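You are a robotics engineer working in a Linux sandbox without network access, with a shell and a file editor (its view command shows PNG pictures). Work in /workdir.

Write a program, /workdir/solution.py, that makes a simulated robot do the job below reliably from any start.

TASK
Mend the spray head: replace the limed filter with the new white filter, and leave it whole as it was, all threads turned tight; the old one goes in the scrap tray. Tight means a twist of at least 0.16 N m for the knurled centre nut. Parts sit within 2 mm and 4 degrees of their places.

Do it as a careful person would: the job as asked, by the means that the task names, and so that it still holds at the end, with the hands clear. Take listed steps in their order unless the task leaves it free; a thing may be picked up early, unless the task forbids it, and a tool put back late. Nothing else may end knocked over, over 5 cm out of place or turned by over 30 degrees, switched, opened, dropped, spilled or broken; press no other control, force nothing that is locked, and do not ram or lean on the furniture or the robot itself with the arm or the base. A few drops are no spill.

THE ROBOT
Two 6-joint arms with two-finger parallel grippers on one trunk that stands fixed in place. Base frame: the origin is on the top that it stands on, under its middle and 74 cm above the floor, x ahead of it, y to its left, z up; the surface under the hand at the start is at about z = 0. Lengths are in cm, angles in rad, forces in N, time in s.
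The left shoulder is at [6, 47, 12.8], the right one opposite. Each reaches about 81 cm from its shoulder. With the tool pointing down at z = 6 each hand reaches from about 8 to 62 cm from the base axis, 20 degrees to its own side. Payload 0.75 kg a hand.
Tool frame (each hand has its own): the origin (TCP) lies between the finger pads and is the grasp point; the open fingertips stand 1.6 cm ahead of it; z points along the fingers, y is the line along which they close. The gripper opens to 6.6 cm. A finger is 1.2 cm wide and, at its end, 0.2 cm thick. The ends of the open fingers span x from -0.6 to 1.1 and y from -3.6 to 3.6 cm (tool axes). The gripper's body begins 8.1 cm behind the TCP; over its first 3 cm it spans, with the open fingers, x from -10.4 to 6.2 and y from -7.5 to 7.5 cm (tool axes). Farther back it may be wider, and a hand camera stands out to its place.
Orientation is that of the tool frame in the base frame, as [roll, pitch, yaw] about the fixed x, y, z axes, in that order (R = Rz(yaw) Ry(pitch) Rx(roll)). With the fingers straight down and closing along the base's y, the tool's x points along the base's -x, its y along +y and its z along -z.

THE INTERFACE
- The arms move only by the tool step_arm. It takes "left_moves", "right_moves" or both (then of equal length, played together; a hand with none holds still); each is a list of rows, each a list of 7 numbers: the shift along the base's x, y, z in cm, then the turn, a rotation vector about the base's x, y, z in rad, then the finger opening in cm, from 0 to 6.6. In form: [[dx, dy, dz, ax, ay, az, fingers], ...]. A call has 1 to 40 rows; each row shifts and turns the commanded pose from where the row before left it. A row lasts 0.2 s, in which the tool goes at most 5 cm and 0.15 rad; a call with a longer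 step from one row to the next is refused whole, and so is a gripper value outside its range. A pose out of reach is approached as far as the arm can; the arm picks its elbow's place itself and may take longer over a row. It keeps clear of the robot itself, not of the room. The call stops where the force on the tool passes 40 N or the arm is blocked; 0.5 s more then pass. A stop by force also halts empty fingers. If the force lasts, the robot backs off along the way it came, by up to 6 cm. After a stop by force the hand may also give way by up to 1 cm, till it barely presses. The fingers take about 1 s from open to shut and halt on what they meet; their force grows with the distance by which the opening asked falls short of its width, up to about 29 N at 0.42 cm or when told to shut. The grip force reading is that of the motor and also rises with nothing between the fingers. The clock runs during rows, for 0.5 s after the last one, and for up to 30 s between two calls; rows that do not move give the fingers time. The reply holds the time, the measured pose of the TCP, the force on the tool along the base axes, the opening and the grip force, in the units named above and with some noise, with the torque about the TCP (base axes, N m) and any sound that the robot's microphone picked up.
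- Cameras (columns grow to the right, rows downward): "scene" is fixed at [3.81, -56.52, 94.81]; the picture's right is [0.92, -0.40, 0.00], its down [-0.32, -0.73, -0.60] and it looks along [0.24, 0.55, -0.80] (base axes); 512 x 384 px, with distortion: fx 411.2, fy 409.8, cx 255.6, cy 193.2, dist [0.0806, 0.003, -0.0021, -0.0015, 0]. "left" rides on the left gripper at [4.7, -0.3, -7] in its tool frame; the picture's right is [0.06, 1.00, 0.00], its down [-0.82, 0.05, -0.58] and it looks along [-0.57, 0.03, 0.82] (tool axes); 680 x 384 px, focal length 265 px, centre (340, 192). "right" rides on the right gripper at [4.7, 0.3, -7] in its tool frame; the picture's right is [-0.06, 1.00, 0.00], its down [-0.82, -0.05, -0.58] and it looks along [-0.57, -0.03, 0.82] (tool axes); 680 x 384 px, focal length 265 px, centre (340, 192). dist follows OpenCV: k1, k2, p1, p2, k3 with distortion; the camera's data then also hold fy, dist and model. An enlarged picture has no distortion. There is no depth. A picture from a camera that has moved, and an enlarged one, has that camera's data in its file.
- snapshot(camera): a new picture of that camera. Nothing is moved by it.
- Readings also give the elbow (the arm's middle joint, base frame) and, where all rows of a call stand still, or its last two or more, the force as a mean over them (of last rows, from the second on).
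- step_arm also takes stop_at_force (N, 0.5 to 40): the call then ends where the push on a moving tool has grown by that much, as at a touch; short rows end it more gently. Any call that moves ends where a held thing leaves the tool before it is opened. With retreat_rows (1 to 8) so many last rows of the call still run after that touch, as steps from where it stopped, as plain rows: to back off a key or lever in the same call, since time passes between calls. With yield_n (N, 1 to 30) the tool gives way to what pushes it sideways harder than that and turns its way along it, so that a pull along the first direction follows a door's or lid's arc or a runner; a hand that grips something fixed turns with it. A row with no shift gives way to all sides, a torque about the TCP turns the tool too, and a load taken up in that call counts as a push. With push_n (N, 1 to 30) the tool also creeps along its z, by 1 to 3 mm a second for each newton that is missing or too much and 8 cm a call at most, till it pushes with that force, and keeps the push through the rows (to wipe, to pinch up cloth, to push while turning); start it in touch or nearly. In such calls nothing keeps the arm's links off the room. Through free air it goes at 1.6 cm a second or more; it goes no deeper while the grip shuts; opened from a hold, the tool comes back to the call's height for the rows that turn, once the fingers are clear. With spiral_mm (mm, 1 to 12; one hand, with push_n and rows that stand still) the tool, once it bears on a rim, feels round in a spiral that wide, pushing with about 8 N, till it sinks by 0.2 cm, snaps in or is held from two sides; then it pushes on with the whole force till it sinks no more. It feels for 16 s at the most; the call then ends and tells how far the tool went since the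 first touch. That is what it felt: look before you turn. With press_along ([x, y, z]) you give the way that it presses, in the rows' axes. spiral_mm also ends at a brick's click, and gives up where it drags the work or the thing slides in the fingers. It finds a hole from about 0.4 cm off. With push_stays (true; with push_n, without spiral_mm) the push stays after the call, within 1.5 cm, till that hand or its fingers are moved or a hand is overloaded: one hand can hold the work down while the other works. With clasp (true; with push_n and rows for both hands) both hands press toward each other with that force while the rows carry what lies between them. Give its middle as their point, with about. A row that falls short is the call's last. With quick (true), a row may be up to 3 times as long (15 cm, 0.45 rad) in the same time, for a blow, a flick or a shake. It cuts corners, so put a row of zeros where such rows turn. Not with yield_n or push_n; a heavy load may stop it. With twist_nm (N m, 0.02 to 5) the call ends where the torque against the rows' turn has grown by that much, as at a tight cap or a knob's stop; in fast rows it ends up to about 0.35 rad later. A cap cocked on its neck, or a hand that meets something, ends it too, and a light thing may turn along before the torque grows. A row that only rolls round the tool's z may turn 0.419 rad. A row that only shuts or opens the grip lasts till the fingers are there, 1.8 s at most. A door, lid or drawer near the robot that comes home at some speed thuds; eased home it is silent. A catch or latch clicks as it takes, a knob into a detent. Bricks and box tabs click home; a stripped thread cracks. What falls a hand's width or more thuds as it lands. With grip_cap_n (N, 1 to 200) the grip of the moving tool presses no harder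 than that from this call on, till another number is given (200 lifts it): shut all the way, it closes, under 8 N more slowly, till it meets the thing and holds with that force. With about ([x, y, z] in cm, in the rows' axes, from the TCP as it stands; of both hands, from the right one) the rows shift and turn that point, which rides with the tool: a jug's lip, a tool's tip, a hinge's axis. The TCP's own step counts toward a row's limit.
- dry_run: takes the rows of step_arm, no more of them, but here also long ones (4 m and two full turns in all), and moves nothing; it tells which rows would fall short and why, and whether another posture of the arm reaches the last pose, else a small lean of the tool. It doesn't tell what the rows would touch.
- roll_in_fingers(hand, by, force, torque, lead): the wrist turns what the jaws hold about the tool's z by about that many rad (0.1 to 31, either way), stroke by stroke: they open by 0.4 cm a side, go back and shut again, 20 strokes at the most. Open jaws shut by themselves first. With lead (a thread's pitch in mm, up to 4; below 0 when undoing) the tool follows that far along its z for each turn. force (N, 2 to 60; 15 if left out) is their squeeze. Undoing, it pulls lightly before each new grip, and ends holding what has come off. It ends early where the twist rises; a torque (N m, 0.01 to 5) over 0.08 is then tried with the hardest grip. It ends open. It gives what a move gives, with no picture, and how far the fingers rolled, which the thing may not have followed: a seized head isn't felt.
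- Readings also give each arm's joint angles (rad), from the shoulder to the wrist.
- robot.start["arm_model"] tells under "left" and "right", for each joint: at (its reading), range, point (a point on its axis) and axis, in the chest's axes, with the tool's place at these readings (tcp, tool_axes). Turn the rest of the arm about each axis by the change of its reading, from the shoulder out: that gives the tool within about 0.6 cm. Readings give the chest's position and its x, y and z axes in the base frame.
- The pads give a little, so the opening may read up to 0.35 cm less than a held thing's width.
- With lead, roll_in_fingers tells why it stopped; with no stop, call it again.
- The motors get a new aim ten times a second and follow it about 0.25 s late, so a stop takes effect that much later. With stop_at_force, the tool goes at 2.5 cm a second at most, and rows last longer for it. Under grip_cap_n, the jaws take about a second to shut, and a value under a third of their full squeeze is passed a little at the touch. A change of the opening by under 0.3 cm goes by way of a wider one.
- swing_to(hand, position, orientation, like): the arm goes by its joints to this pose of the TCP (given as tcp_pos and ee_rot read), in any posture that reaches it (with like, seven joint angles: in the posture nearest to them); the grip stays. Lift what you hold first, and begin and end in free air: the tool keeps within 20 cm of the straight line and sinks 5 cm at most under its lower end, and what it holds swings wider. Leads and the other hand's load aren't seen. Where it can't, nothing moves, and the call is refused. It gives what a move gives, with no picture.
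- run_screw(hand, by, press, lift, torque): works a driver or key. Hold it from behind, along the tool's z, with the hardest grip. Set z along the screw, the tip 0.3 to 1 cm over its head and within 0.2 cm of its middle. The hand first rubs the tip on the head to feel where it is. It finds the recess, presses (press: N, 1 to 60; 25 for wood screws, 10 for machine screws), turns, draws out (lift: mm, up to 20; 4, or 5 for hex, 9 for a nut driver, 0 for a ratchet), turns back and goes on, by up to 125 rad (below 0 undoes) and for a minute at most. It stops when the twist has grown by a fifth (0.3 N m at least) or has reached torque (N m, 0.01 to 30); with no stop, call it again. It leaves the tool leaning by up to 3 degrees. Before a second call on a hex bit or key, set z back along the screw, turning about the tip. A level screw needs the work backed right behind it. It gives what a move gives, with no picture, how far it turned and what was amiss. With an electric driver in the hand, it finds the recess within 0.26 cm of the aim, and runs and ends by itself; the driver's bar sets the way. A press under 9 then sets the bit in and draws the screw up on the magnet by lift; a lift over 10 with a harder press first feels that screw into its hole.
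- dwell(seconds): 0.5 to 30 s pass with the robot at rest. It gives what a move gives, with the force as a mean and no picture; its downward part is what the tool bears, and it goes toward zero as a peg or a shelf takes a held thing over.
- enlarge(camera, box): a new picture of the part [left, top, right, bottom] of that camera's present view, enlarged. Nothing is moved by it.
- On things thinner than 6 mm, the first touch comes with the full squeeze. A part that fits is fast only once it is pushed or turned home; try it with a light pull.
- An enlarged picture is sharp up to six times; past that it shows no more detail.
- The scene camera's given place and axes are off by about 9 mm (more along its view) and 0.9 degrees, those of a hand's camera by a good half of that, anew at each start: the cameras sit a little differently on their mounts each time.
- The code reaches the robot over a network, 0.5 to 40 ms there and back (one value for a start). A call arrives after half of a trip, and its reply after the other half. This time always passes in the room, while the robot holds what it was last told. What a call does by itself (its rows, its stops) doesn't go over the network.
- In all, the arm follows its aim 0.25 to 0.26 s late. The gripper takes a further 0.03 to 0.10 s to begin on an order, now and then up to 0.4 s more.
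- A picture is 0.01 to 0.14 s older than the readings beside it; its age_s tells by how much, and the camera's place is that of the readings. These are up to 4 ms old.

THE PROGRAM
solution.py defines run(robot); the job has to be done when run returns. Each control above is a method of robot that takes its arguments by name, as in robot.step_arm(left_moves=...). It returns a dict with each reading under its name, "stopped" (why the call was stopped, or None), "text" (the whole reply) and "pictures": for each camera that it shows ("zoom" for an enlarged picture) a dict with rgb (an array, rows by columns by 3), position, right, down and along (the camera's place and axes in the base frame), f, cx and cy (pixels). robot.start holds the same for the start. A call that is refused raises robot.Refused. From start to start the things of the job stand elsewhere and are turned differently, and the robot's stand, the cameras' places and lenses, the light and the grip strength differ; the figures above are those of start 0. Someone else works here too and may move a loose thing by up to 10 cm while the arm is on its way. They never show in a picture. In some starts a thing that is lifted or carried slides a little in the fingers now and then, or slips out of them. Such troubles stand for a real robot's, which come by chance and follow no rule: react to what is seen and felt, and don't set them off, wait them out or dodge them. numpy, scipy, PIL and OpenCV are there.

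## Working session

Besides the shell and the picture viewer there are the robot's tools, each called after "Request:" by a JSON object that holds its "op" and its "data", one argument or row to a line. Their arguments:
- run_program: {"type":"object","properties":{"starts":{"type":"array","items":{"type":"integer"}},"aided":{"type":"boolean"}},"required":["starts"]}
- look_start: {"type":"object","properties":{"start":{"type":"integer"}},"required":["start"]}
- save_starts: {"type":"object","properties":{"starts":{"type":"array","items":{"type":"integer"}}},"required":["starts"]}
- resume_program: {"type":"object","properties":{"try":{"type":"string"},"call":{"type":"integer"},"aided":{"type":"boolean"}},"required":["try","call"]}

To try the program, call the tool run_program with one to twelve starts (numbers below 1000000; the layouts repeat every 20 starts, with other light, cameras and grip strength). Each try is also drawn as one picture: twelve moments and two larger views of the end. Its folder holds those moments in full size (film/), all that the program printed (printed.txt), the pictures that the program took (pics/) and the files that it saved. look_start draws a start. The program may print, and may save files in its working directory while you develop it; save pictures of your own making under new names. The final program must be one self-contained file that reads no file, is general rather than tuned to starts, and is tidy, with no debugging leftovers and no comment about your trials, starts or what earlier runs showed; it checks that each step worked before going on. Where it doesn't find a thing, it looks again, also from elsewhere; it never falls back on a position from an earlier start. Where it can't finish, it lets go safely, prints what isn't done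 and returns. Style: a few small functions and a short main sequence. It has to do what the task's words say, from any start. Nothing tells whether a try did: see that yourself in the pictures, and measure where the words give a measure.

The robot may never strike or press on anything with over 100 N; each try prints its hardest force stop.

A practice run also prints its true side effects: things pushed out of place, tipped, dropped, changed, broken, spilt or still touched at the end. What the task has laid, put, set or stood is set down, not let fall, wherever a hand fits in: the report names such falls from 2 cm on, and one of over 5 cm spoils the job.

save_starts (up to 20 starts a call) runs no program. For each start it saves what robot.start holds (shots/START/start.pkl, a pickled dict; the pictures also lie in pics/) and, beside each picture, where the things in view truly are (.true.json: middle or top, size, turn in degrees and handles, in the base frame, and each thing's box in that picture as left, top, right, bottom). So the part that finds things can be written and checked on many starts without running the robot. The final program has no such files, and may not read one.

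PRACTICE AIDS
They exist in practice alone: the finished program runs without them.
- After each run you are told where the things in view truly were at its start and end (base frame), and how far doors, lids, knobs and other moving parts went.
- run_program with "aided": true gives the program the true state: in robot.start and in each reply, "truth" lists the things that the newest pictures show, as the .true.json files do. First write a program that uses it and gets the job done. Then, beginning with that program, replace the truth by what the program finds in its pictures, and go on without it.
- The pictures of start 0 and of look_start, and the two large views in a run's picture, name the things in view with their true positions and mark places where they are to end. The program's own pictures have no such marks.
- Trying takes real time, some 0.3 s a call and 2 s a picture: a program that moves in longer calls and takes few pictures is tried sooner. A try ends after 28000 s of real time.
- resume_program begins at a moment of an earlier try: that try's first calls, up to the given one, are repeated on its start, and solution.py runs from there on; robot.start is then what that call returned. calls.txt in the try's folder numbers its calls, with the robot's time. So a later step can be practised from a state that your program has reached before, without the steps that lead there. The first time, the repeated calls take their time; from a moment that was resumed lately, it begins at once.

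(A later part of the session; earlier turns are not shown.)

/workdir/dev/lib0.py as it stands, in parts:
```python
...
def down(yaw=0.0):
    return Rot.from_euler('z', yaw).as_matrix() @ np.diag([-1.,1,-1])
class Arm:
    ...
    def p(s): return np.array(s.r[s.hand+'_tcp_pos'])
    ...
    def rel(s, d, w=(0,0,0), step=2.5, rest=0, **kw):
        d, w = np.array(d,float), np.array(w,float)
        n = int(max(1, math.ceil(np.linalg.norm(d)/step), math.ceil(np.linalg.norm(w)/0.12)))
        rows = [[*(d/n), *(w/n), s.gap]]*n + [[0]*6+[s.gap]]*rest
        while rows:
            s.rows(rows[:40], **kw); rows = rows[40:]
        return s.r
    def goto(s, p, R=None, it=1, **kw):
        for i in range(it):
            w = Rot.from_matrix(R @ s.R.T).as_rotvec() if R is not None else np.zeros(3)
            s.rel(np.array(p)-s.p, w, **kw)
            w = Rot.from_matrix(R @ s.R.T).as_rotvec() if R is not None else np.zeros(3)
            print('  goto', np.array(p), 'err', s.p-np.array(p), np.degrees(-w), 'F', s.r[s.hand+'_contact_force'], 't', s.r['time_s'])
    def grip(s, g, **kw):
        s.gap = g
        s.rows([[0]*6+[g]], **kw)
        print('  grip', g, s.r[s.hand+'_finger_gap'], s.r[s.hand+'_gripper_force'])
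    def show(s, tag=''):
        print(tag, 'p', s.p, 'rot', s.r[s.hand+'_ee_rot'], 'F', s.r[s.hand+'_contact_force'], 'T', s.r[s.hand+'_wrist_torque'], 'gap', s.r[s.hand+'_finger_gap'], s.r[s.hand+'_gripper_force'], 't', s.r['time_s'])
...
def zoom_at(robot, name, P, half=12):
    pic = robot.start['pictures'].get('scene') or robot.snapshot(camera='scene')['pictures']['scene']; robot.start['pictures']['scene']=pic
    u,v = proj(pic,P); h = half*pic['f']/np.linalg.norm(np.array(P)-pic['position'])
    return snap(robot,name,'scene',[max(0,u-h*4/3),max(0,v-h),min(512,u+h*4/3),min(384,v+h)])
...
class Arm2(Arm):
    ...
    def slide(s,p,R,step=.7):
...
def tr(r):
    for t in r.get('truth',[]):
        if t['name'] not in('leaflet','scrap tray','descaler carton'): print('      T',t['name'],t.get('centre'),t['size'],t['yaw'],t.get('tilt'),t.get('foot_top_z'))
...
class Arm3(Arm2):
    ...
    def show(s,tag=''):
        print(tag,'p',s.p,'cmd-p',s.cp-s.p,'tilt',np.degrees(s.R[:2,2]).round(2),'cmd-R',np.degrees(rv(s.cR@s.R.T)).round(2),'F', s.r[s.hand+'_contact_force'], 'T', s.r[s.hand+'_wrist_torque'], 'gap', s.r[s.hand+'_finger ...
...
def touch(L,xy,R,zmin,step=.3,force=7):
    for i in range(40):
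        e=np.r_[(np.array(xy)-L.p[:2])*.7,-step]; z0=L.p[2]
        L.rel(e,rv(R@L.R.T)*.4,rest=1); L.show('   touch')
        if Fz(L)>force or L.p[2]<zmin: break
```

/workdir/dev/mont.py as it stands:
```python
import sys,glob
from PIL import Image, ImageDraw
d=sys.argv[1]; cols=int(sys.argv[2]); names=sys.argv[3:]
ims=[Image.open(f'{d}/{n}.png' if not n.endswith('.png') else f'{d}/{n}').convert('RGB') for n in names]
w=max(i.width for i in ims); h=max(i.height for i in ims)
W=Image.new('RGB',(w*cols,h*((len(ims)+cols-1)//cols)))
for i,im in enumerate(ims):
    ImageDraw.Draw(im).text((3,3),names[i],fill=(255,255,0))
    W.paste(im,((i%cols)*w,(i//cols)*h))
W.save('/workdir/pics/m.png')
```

```bash
cd /workdir; cut -c1-190 runs/011_start16/printed.txt | grep -v "  grip\|white filter\|centre nut" | head -110; python3 dev/mont.py runs/011_start16 3 rose_b rose_c rose_d shell_a shell_b shell_c shell_s2 shell_d filter_a filter_b filter_c filter_d
```

```text
    slide [30.84 14.01 17.47] lat [-0.02 -0.09] [-0.67 -0.51 -0.04] F [-1.9, 2.0, -0.1]
    slide [30.93 13.9  16.91] lat [ 0.07 -0.2 ] [-0.46 -0.4   0.02] F [1.2, 0.1, 2.0]
    slide [30.84 14.05 16.07] lat [-0.02 -0.05] [-0.32 -0.32  0.02] F [1.1, -0.9, 3.1]
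    slide [30.79 14.14 15.51] lat [-0.07  0.04] [ 0.02 -0.01 -0.03] F [0.4, -1.2, 2.4]
    slide [30.83 14.07 14.95] lat [-0.03 -0.03] [-0.01 -0.12 -0.03] F [0.9, -0.8, 2.6]
    slide [30.82 14.1  14.08] lat [-0.04  0.  ] [ 0.09 -0.03 -0.03] F [1.5, -1.6, 3.5]
    slide [30.9  14.07 13.46] lat [ 0.04 -0.03] [-0.01 -0.12 -0.03] F [0.6, -2.4, 2.9]
    slide [30.85 14.14 12.8 ] lat [-0.01  0.04] [-0.01 -0.12 -0.03] F [0.8, -0.8, 2.6]
    slide [30.88 14.1  12.53] lat [0.02 0.  ] [-0.01 -0.12 -0.03] F [-0.3, -0.6, 2.5]
there p [30.88 14.1  12.53] cmd-p [-0.014  0.428 -0.44 ] tilt [ 0.12 -0.01] cmd-R [0.3  0.48 0.15] F [-0.3, -0.6, 2.5] T [0.12, 0.13, 0.02] gap 6.57 0.0 t 117.5
shut p [30.89 14.1  12.42] cmd-p [-0.024  0.428 -0.33 ] tilt [-0.19 -0.04] cmd-R [0.33 0.17 0.15] F [0.4, -0.5, 7.4] T [0.09, 0.13, 0.07] gap 5.23 33.2 t 119.3
      T chrome shell [30.8, 14.0, 9.3] [5.4, 5.4, 3.0] -90.0 0 [7.8, 10.8]
      T spray rose [30.8, 14.0, 11.1] [5.5, 5.5, 1.4] -90.0 0 [10.4, 11.8]
    slide [30.85 14.15 12.45] lat [-0.01  0.05] [ 0.12  0.26 -0.03] F [0.6, -0.1, -3.9]
    slide [30.87 14.15 12.96] lat [0.01 0.05] [0.48 0.45 0.02] F [-0.1, 1.4, -4.2]
    slide [30.82 14.14 13.37] lat [-0.04  0.04] [0.76 0.6  0.08] F [-0.5, 2.4, -2.6]
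    slide [30.8  14.14 13.75] lat [-0.06  0.04] [ 0.98  0.72 -0.04] F [-1.0, 1.6, -3.7]
    slide [30.88 14.07 14.18] lat [ 0.02 -0.03] [0.86 0.33 0.02] F [2.3, 0.0, -2.8]
    slide [30.94 14.01 14.88] lat [ 0.08 -0.09] [ 0.25  0.1  -0.03] F [0.5, -1.7, -2.5]
    slide [30.91 14.1  15.63] lat [0.05 0.  ] [ 0.12  0.08 -0.03] F [-0.4, 0.5, -4.6]
    slide [30.88 14.09 16.25] lat [ 0.02 -0.01] [ 0.25  0.1  -0.03] F [-0.3, 0.1, -3.8]
    slide [30.93 14.02 17.01] lat [ 0.07 -0.08] [ 0.12  0.08 -0.03] F [0.6, 0.4, -2.2]
up p [30.93 14.02 17.01] cmd-p [-0.144  0.468  1.38 ] tilt [-0.08  0.12] cmd-R [-1.72 -1.15  0.2 ] F [0.6, 0.4, -2.2] T [-0.1, -0.12, 0.01] gap 5.23 32.6 t 129.5
      T chrome shell [30.8, 14.0, 9.3] [5.4, 5.4, 3.0] -90.0 0 [7.8, 10.8]
      T spray rose [30.9, 14.0, 15.7] [5.5, 5.5, 1.4] -90.0 0 [15.0, 16.4]
      T limed filter [30.8, 14.0, 9.1] [3.3, 3.3, 2.5] -90.0 0 [7.8, 10.3]
  goto [33 27 17] err [-0.22 -0.21  1.02] [-0.795  0.066  0.022] F [5.1, -3.5, 1.4] t 131.8
  goto [33.  27.   2.6] err [0.18 0.17 0.97] [-1.523 -1.507 -0.108] F [1.1, -0.1, 1.6] t 133.7
   touch p [32.96 27.15  2.99] cmd-p [-0.01   0.409 -0.43 ] tilt [ 0.82 -1.01] cmd-R [0.7  0.21 0.43] F [-0.1, 0.6, 1.8] T [0.03, 0.03, -0.04] gap 5.23 32.7 t 134.6
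   touch p [32.76 27.09  2.48] cmd-p [ 0.218  0.364 -0.32 ] tilt [ 0.52 -0.25] cmd-R [0.35 0.24 0.05] F [-1.4, 1.5, 1.4] T [0.15, 0.16, -0.02] gap 5.23 33.0 t 135.5
   touch p [32.84 27.09  2.03] cmd-p [ 0.306  0.301 -0.27 ] tilt [0.06 0.2 ] cmd-R [ 0.   -0.02 -0.11] F [-4.0, 3.3, 3.8] T [-0.08, 0.02, 0.01] gap 5.23 32.9 t 136.4
   touch p [33.   26.9   2.03] cmd-p [ 0.258  0.428 -0.67 ] tilt [ 0.4  -0.46] cmd-R [0.58 0.35 0.28] F [-5.0, 2.2, 12.1] T [0.35, 0.34, 0.0] gap 5.23 33.0 t 137.3
      T chrome shell [30.8, 14.0, 9.3] [5.4, 5.4, 3.0] -90.0 0 [7.8, 10.8]
      T spray rose [33.0, 26.8, 0.7] [5.5, 5.5, 1.4] -90.0 0 [0.0, 1.4]
      T limed filter [30.8, 14.0, 9.1] [3.3, 3.3, 2.5] -90.0 0 [7.8, 10.3]
  goto [33.  27.  17.5] err [ 0.47 -0.14  0.06] [ 0.037 -0.191  0.081] F [-0.5, 0.2, -3.9] t 141.2
  goto [30.86 14.1  17.5 ] err [0.26 0.49 0.85] [-0.976 -1.498  0.188] F [-4.3, 5.1, -1.8] t 143.6
    slide [30.96 13.89 17.7 ] lat [ 0.1  -0.21] [-0.24 -0.47  0.19] F [-4.1, 5.7, -3.7]
    slide [30.94 13.86 17.33] lat [ 0.08 -0.24] [-0.4  -0.6   0.19] F [2.3, -0.9, 2.2]
    slide [30.81 13.95 16.77] lat [-0.05 -0.15] [-0.39 -0.18 -0.32] F [0.5, -2.0, 3.2]
    slide [30.77 14.1  15.92] lat [-0.09  0.  ] [-0.28 -0.21  0.08] F [0.1, -0.2, 2.3]
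    slide [30.82 14.02 15.34] lat [-0.04 -0.08] [0.12 0.08 0.08] F [1.1, -1.0, 1.9]
    slide [30.9  14.1  14.72] lat [0.04 0.  ] [ 0.03 -0.01  0.08] F [0.6, -1.3, 3.0]
    slide [30.89 14.13 14.04] lat [0.03 0.03] [ 0.03 -0.01  0.08] F [0.7, -1.8, 3.4]
    slide [30.86 14.16 13.3 ] lat [0.   0.06] [ 0.03 -0.01  0.08] F [0.4, -1.0, 3.1]
    slide [30.94 14.07 12.76] lat [ 0.08 -0.03] [ 0.03 -0.01  0.08] F [0.9, -1.1, 2.5]
    slide [30.83 14.19 11.95] lat [-0.03  0.09] [-0.12 -0.08 -0.21] F [1.2, 0.1, 2.0]
    slide [30.81 14.1  11.25] lat [-0.05  0.  ] [-0.14 -0.14 -0.09] F [1.2, -1.6, 2.7]
    slide [30.84 14.03 10.51] lat [-0.02 -0.07] [-0.   -0.12 -0.09] F [-1.1, 0.8, 1.4]
there p [30.84 14.03 10.51] cmd-p [-0.086  0.5   -0.49 ] tilt [ 0.12 -0.  ] cmd-R [0.39 0.4  0.08] F [-1.1, 0.8, 1.4] T [-0.01, 0.02, 0.03] gap 6.58 0.1 t 157.4
shut p [30.85 14.08 10.41] cmd-p [-0.096  0.45  -0.39 ] tilt [0.03 0.09] cmd-R [0.3  0.31 0.19] F [0.6, -0.3, 6.4] T [0.18, 0.05, -0.01] gap 5.13 33.2 t 159.2
      T chrome shell [30.8, 14.0, 9.3] [5.4, 5.4, 3.0] -90.0 0 [7.8, 10.8]
      T spray rose [33.0, 26.8, 0.7] [5.5, 5.5, 1.4] -90.0 0 [0.0, 1.4]
      T limed filter [30.8, 14.0, 9.1] [3.3, 3.3, 2.5] -90.0 0 [7.8, 10.3]
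    slide [30.75 14.18 10.42] lat [-0.11  0.08] [ 0.28  0.21 -0.09] F [-1.6, 1.8, -3.7]
    slide [30.78 14.17 10.87] lat [-0.08  0.07] [ 0.64  0.4  -0.21] F [-0.4, 1.4, -3.3]
    slide [30.84 14.11 11.41] lat [-0.02  0.01] [ 0.85  0.7  -0.04] F [0.6, -1.0, -0.6]
    slide [30.88 14.08 11.6 ] lat [ 0.02 -0.02] [ 0.85  0.7  -0.04] F [3.0, -4.0, -0.8]
    slide [30.86 14.15 12.24] lat [0.   0.05] [ 0.51  0.38 -0.04] F [2.2, -2.5, -1.2]
    slide [30.85 14.16 12.72] lat [-0.01  0.06] [0.42 0.29 0.02] F [0.5, 0.5, -3.2]
    slide [30.91 14.11 13.54] lat [0.05 0.01] [ 0.03 -0.01 -0.03] F [0.2, 0.0, -3.6]
    slide [30.9  14.13 14.11] lat [0.04 0.03] [ 0.03 -0.01 -0.03] F [0.8, 0.2, -3.6]
    slide [30.89 14.13 14.92] lat [0.03 0.03] [-0.09  0.03 -0.03] F [0.1, 1.0, -4.3]
    slide [30.91 14.05 15.59] lat [ 0.05 -0.05] [-0.12 -0.08 -0.03] F [0.6, 0.4, -3.9]
    slide [30.92 14.07 16.27] lat [ 0.06 -0.03] [ 0.03 -0.01 -0.03] F [0.4, 0.2, -4.0]
    slide [30.92 14.   16.98] lat [ 0.06 -0.1 ] [ 0.03 -0.01 -0.03] F [0.1, 0.6, -4.2]
    slide [30.89 14.06 17.54] lat [ 0.03 -0.04] [-0.09  0.03 -0.03] F [-0.3, 0.1, -3.8]
up p [30.89 14.06 17.54] cmd-p [-0.2    0.374  1.4  ] tilt [-0.03 -0.09] cmd-R [-1.31 -1.01  0.42] F [-0.3, 0.1, -3.8] T [-0.1, -0.11, -0.02] gap 5.13 33.1 t 173.8
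      T chrome shell [30.8, 14.0, 16.5] [5.4, 5.4, 3.0] -90.0 0 [15.0, 18.0]
      T spray rose [33.0, 26.8, 0.7] [5.5, 5.5, 1.4] -90.0 0 [0.0, 1.4]
      T limed filter [30.8, 14.0, 9.1] [3.3, 3.3, 2.5] -90.0 0 [7.8, 10.3]
  goto [25.  33.  17.5] err [ 0.27 -0.34  1.69] [-1.48  -0.806  0.355] F [4.3, -2.3, 0.8] t 176.5
  goto [25.  33.   2.6] err [-0.41  0.2   0.41] [-0.503 -0.924 -0.208] F [1.3, 1.2, 2.9] t 178.6
   touch p [24.53 33.23  2.61] cmd-p [ 0.287  0.344 -0.7  ] tilt [ 0.26 -0.12] cmd-R [0.49 0.42 0.35] F [-8.6, 4.8, 14.7] T [0.16, 0.03, 0.0] gap 5.13 32.9 t 179.5
      T chrome shell [24.5, 33.2, 1.5] [5.4, 5.4, 3.0] -90.0 0 [0.0, 3.0]
      T spray rose [33.0, 26.8, 0.7] [5.5, 5.5, 1.4] -90.0 0 [0.0, 1.4]
      T limed filter [30.8, 14.0, 9.1] [3.3, 3.3, 2.5] -90.0 0 [7.8, 10.3]
  goto [25.  33.  17.5] err [ 0.44 -0.35  0.02] [-0.121 -0.083  0.081] F [0.8, -0.4, -4.0] t 183.1
  goto [30.86 14.1  17.5 ] err [-0.06  0.46  0.22] [-0.487 -0.69   0.308] F [-3.5, 4.4, -2.2] t 186.3
    slide [30.72 14.19 17.07] lat [-0.14  0.09] [ 0.18 -0.3  -0.03] F [-3.3, 5.2, -1.7]
    slide [30.9  13.91 16.66] lat [ 0.04 -0.19] [-0.03 -0.41  0.02] F [-3.0, 2.0, 0.3]
    slide [31.05 13.87 16.21] lat [ 0.19 -0.23] [-0.38 -0.54  0.02] F [-0.3, -1.9, 3.5]
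    slide [30.91 14.03 15.49] lat [ 0.05 -0.07] [-0.36 -0.07 -0.03] F [1.1, -0.4, 2.5]
    slide [30.84 14.13 14.84] lat [-0.02  0.03] [-0.43 -0.11 -0.03] F [0.9, -0.6, 2.5]
    slide [30.89 14.09 14.18] lat [ 0.03 -0.01] [-0.2   0.06 -0.03] F [1.5, -1.9, 3.5]
    slide [30.92 14.11 13.36] lat [0.06 0.01] [-0.1  -0.03 -0.03] F [1.0, -0.2, 2.5]
    slide [30.84 14.13 12.74] lat [-0.02  0.03] [-0.1  -0.03 -0.03] F [2.1, -0.4, 2.5]
    slide [30.86 14.06 11.88] lat [ 0.   -0.04] [-0.1  -0.03 -0.03] F [0.1, -0.9, 2.1]
    slide [30.82 14.17 11.27] lat [-0.04  0.07] [-0.1  -0.03 -0.03] F [1.1, -1.2, 2.4]
    slide [30.9  14.07 10.53] lat [ 0.04 -0.03] [ 0.23  0.05 -0.03] F [0.7, -0.7, 2.9]
    slide [30.85 14.15 10.13] lat [-0.01  0.05] [ 0.23  0.05 -0.03] F [1.6, -0.8, 2.8]
there p [30.85 14.15 10.13] cmd-p [-0.147  0.328 -0.38 ] tilt [-0.05  0.23] cmd-R [0.36 0.19 0.29] F [1.6, -0.8, 2.8] T [0.12, 0.11, -0.03] gap 4.4 0.0 t 199.6
shut p [30.84 14.13 10.11] cmd-p [-0.137  0.348 -0.36 ] tilt [-0.01  0.34] cmd-R [0.25 0.23 0.29] F [1.4, -2.1, 6.8] T [0.09, 0.14, -0.01] gap 3.09 32.8 t 200.7
      T chrome shell [24.5, 33.2, 1.5] [5.4, 5.4, 3.0] -90.0 0 [0.0, 3.0]
      T spray rose [33.0, 26.8, 0.7] [5.5, 5.5, 1.4] -90.0 0 [0.0, 1.4]
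      T limed filter [30.8, 14.1, 9.1] [3.3, 3.3, 2.5] -90.0 0 [7.8, 10.3]
    slide [30.8  14.13 10.13] lat [-0.06  0.03] [0.37 0.12 0.08] F [-1.1, 0.9, -4.4]
    slide [30.77 14.15 10.56] lat [-0.09  0.05] [ 0.64  0.4  -0.04] F [-0.4, 1.1, -3.3]
    slide [30.82 14.15 10.77] lat [-0.04  0.05] [ 0.6   0.65 -0.04] F [1.0, -2.5, -3.9]
    slide [30.8  14.13 11.11] lat [-0.06  0.03] [ 0.88  0.81 -0.04] F [2.7, -3.2, -5.3]
    slide [30.86 14.15 12.02] lat [0.   0.05] [ 0.48  0.27 -0.04] F [1.5, -1.9, -2.1]
    slide [30.82 14.14 12.44] lat [-0.04  0.04] [ 0.62  0.35 -0.04] F [0.8, -2.4, -3.7]
    slide [30.89 14.09 13.24] lat [ 0.03 -0.01] [ 0.09 -0.03 -0.03] F [-1.1, -0.5, -4.0]
    slide [30.92 14.   13.96] lat [ 0.06 -0.1 ] [ 0.12  0.08 -0.03] F [-0.5, -0.2, -3.4]
    slide [30.87 14.08 14.72] lat [ 0.01 -0.02] [ 0.12  0.08 -0.03] F [-0.4, 0.1, -3.5]
    slide [30.85 14.11 15.31] lat [-0.01  0.01] [ 0.12  0.08 -0.03] F [-0.7, 0.8, -3.9]
    slide [30.91 14.01 16.03] lat [ 0.05 -0.09] [ 0.12  0.08 -0.03] F [-0.8, -0.2, -3.2]
    slide [30.93 14.05 16.78] lat [ 0.07 -0.05] [-0.02  0.01 -0.03] F [-0.1, -0.7, -3.7]
    slide [30.94 14.1  17.47] lat [0.08 0.  ] [ 0.12  0.08 -0.03] F [-0.7, -0.8, -4.1]
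up p [30.94 14.1  17.47] cmd-p [-0.157  0.362  1.38 ] tilt [-0.08  0.12] cmd-R [-1.78 -1.3   0.46] F [-0.7, -0.8, -4.1] T [-0.15, -0.1, 0.04] gap 3.09 33.5 t 215.3
```

View /workdir/pics/m.png

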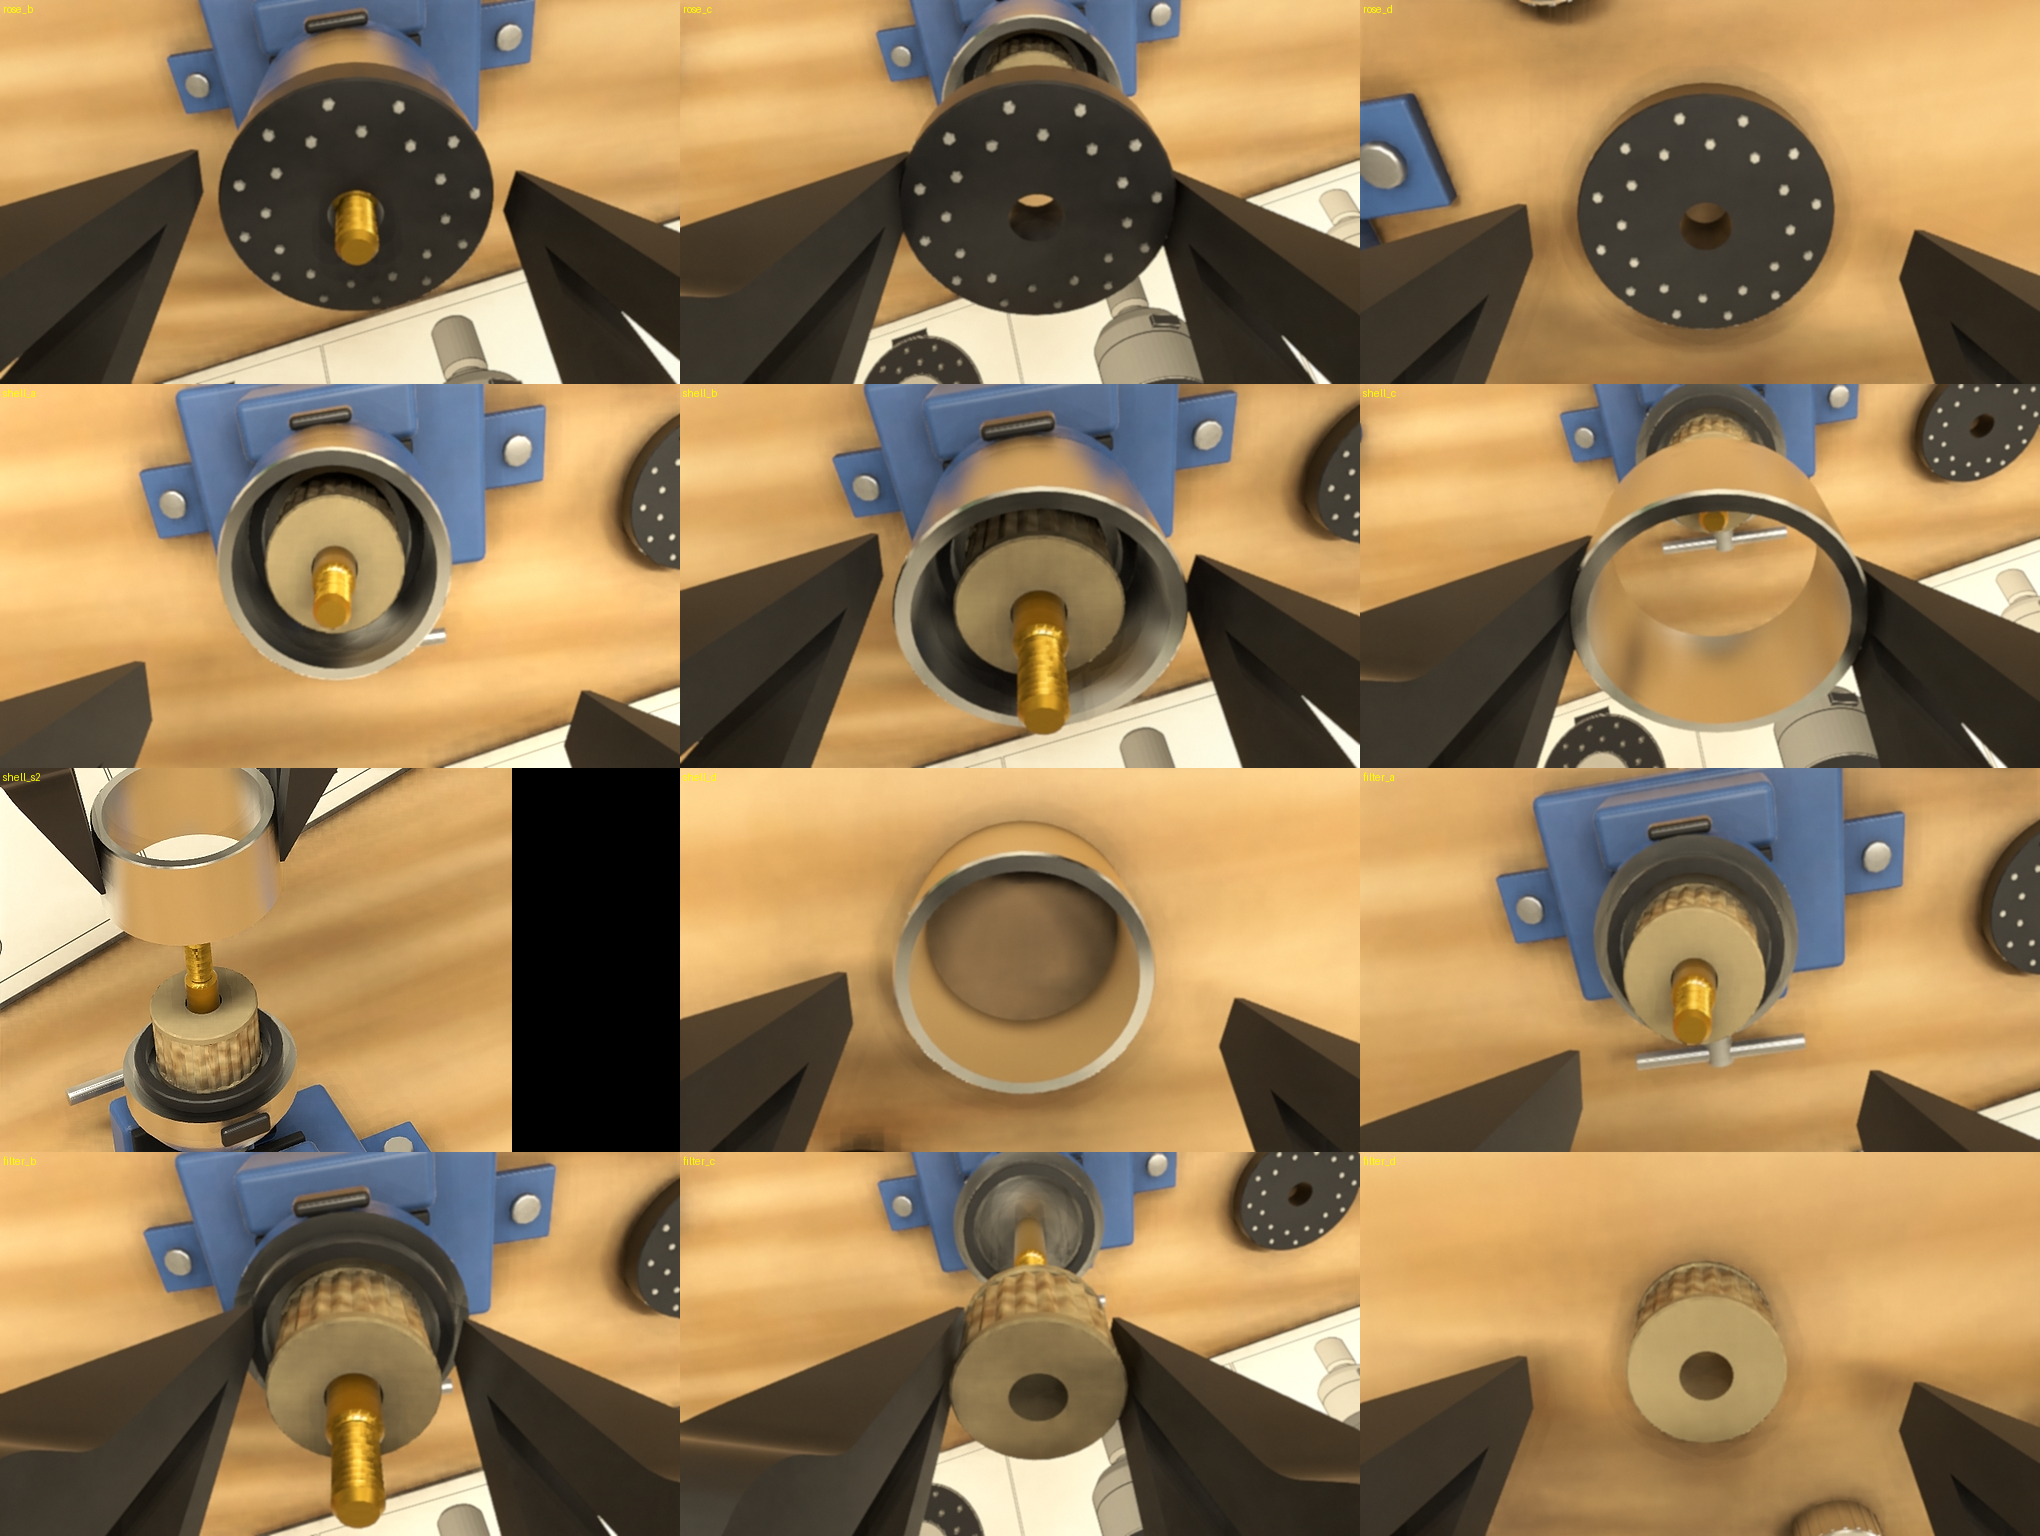

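```bash
cd /workdir; python3 dev/mont.py runs/011_start16 3 body_a body_b body_s rose_s2 rose_s3 shell_s3 filter_s2 filter_s3 rose_c2
```

```text
(no output)
```

View /workdir/pics/m.png

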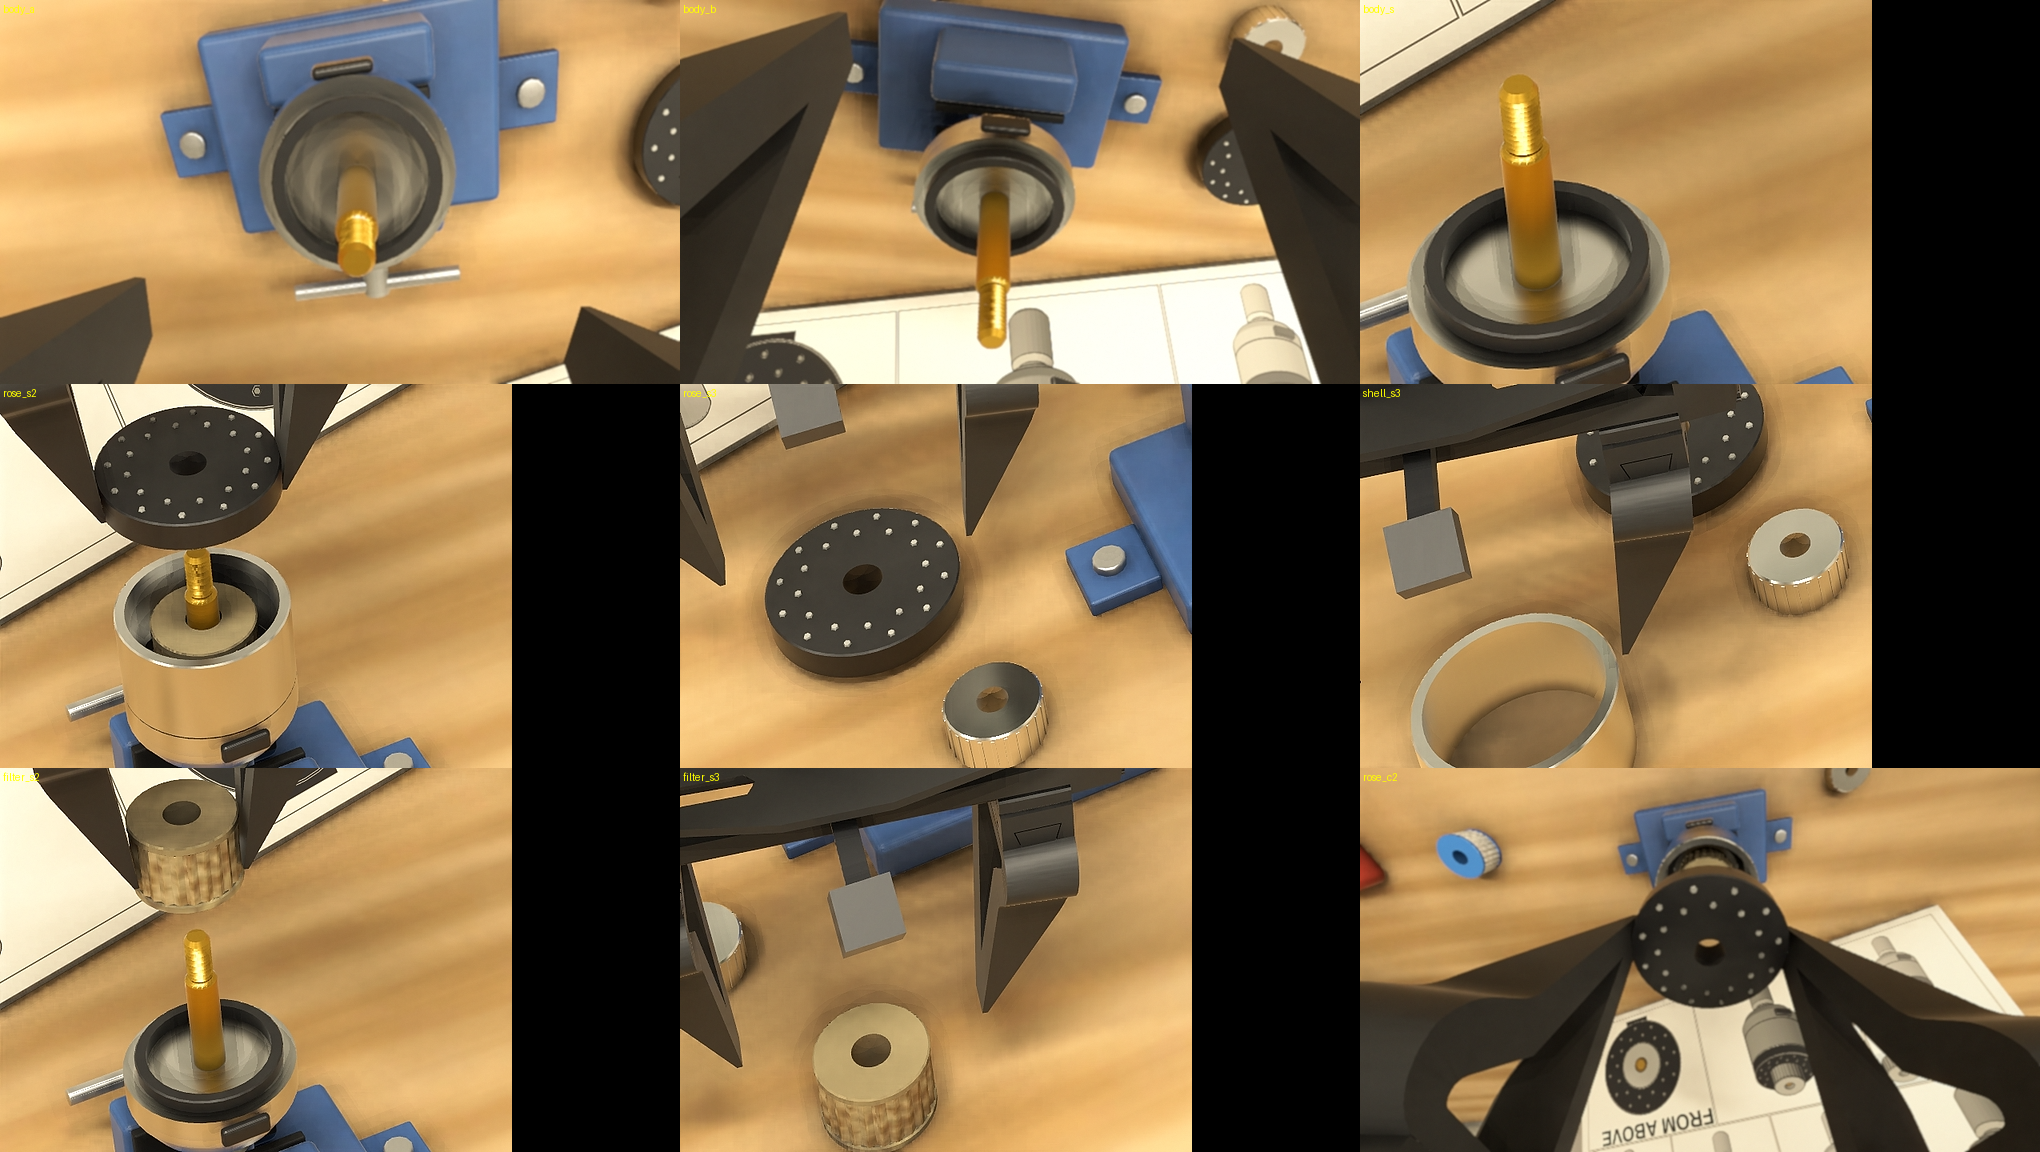

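```bash
cd /workdir; head -3 runs/011_start16/calls.txt; tail -4 runs/011_start16/calls.txt
cat > dev/e9.py <<'E'
def run(robot):
    L = Arm3(robot,'left'); L.gap=6.6
    off=np.array([.06,.1,0]); h = np.array([30.8,14,0])+off; R=down(-.3)
    def fit(name,spot,zg,gap,zhover,zseat,err,release=True):
        spot=np.array([*spot,0])+off
        L.goto([*L.p[:2],17.5],R); L.goto(spot+[0,0,17.5],R); L.grip(gap); L.goto(spot+[0,0,zg+2.5],R); L.slide(spot+[0,0,zg],R)
        L.grip(0); L.show('shut'); L.goto(spot+[0,0,18.5],R); L.goto(h+[0,0,18.0],R)
        L.slide(h+[*err,zhover],R); tr(zoom_at(robot,name+'_s',h+[0,0,12],5))
        touch(L,(h+[*err,0])[:2],R,zseat-.5,step=.35,force=9); tr(zoom_at(robot,name+'_s2',h+[0,0,11],5))
        if L.p[2]>zseat+.25:
            print('stuck'); touch(L,h[:2],R,zseat-.5,step=.05,force=14); touch(L,h[:2],R,zseat-.5,step=.3,force=12); tr(zoom_at(robot,name+'_s3',h+[0,0,11],5))
        if release:
            L.rel([0,0,.5]); L.grip(6.6); L.rel([0,0,4]); tr(zoom_at(robot,name+'_s4',h+[0,0,11],5))
    fit('filter',[19.9,21.9],2.3,4.6,16,10.1,[.15,0])
    fit('shell',[24.5,33.2],2.6,6.6,12,10.4,[.15,0])
    fit('rose',[33,26.8],2.0,6.6,15.6,12.4,[0,.15])
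    fit('nut',[27,24.9],1.9,4,15.6,14.4,[.1,0],False)
E
cat dev/lib0.py dev/e9.py > solution.py
```

```text
1 2.0 s step_arm
2 3.1 s step_arm
3 5.2 s step_arm
202 227.9 s enlarge
203 228.1 s enlarge
204 229.6 s step_arm
205 229.6 s enlarge
```

Request:
{"op": "resume_program", "data": {
  "try": "runs/011_start16",
  "call": 204,
  "aided": true
}}

```text
start 16: the program ran to its end; ended at 411 s after 186 calls; force stops 0; side effects: spray nut is still touched; picture: runs/012_start16/film.png
truly, at the start (base frame, cm): white filter middle [28.2, -4.9, 1.3], turned 21.0 degrees; chrome shell middle [30.8, 14.0, 9.3], turned -90.0 degrees; spray rose middle [30.8, 14.0, 11.1], turned -90.0 degrees; knurled centre nut middle [30.8, 14.0, 12.5], turned -90.0 degrees; scrap tray top [24.7, -20.1, 0.4], turned -86.0 degrees; scrap tray middle [24.7, -20.1, 1.5], turned -86.0 degrees; leaflet middle [54.2, 17.6, 13.3], turned -74.0 degrees
truly, at the end (base frame, cm): white filter middle [28.2, -4.9, 1.3], turned 21.0 degrees; chrome shell middle [30.9, 14.0, 9.3], turned -89.0 degrees; spray rose middle [30.7, 14.0, 11.1], turned -89.0 degrees; knurled centre nut middle [30.8, 14.0, 13.2], turned -122.0 degrees; scrap tray top [24.7, -20.1, 0.4], turned -86.0 degrees; leaflet middle [54.2, 17.6, 13.3], turned -74.0 degrees; scrap tray middle [24.7, -20.1, 1.5], turned -86.0 degrees
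.0]
    slide [27.07 24.9   2.93] lat [ 0.01 -0.1 ] [-0.08 -0.34 -0.03] F [0.5, -0.2, 2.1]
    slide [27.1  24.76  2.31] lat [ 0.04 -0.24] [-0.34 -0.01 -0.09] F [0.3, -1.8, 2.5]
    slide [27.19 24.98  1.91] lat [ 0.13 -0.02] [-0.41 -0.05 -0.09] F [0.9, -1.0, 2.5]
  grip 0 2.55 33.1
shut p [27.18 25.    1.84] cmd-p [ 0.209 -0.003 -1.03 ] tilt [-0.08 -0.25] cmd-R [2.18 0.16 0.06] F [-0.3, 0.1, 8.1] T [0.12, 0.14, 0.0] gap 2.55 33.1 t 398.7
  goto [27.06 25.   18.5 ] err [-0.19  0.05 -1.34] [ 1.27   1.466 -0.103] F [-0.3, 0.3, -2.6] t 400.6
  goto [30.86 14.1  18.  ] err [0.11 0.1  0.77] [-0.659 -1.057  0.306] F [-3.8, 5.0, -2.0] t 402.1
    slide [31.02 13.94 18.35] lat [ 0.06 -0.16] [-0.55 -1.09  0.31] F [-0.4, -0.1, 0.7]
    slide [30.86 13.99 17.65] lat [-0.1  -0.11] [-0.37 -0.49 -0.21] F [-1.6, 2.0, -0.2]
    slide [30.8  14.15 17.1 ] lat [-0.16  0.05] [-0.09 -0.39 -0.15] F [0.9, -1.0, 2.2]
    slide [31.1  14.05 16.37] lat [ 0.14 -0.05] [ 0.16 -0.17 -0.09] F [0.6, -0.7, 3.1]
    slide [31.02 14.16 15.6 ] lat [0.06 0.06] [ 0.09 -0.03 -0.09] F [0.2, -1.7, 2.6]
      T white filter [28.2, -4.9, 1.3] [3.3, 3.3, 2.5] 21.0 0 [0.0, 2.5]
      T chrome shell [30.9, 14.0, 9.3] [5.4, 5.4, 3.0] -89.0 0 [7.8, 10.8]
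      T spray rose [30.7, 14.0, 11.1] [5.5, 5.5, 1.4] -89.0 0 [10.4, 11.8]
      T knurled centre nut [30.9, 14.1, 14.5] [2.7, 2.7, 1.4] -122.0 0 [13.8, 15.2]
      T limed filter [30.8, 14.1, 9.1] [3.3, 3.3, 2.5] -87.0 0 [7.8, 10.3]
   touch p [31.07 14.12 15.41] cmd-p [ 0.187  0.021 -0.95 ] tilt [ 0.19 -0.16] cmd-R [1.77 0.5  0.21] F [0.4, -0.7, 2.1] T [0.16, 0.06, 0.0] gap 2.55 32.5 t 408.8
   touch p [30.93 14.07 15.01] cmd-p [ 0.25   0.057 -0.9  ] tilt [-0.17 -0.16] cmd-R [1.84 0.22 0.07] F [0.9, -0.6, 2.7] T [0.14, 0.09, -0.02] gap 2.55 33.0 t 409.7
   touch p [31.04 14.06 14.68] cmd-p [ 0.161  0.088 -0.92 ] tilt [-0.06 -0.2 ] cmd-R [1.94 0.26 0.04] F [0.6, -0.9, 3.3] T [0.18, 0.12, 0.0] gap 2.55 32.8 t 410.6
   touch p [30.96 14.06 14.38] cmd-p [ 0.185  0.116 -0.97 ] tilt [-0.06 -0.2 ] cmd-R [2.02 0.23 0.01] F [2.6, -2.9, 12.8] T [0.21, 0.19, -0.03] gap 2.55 32.6 t 411.5
      T white filter [28.2, -4.9, 1.3] [3.3, 3.3, 2.5] 21.0 0 [0.0, 2.5]
      T chrome shell [30.9, 14.0, 9.3] [5.4, 5.4, 3.0] -89.0 0 [7.8, 10.8]
      T spray rose [30.7, 14.0, 11.1] [5.5, 5.5, 1.4] -89.0 0 [10.4, 11.8]
      T knurled centre nut [30.8, 14.0, 13.2] [2.7, 2.7, 1.4] -122.0 0 [12.5, 13.9]
      T limed filter [30.8, 14.1, 9.1] [3.3, 3.3, 2.5] -87.0 0 [7.8, 10.3]
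```

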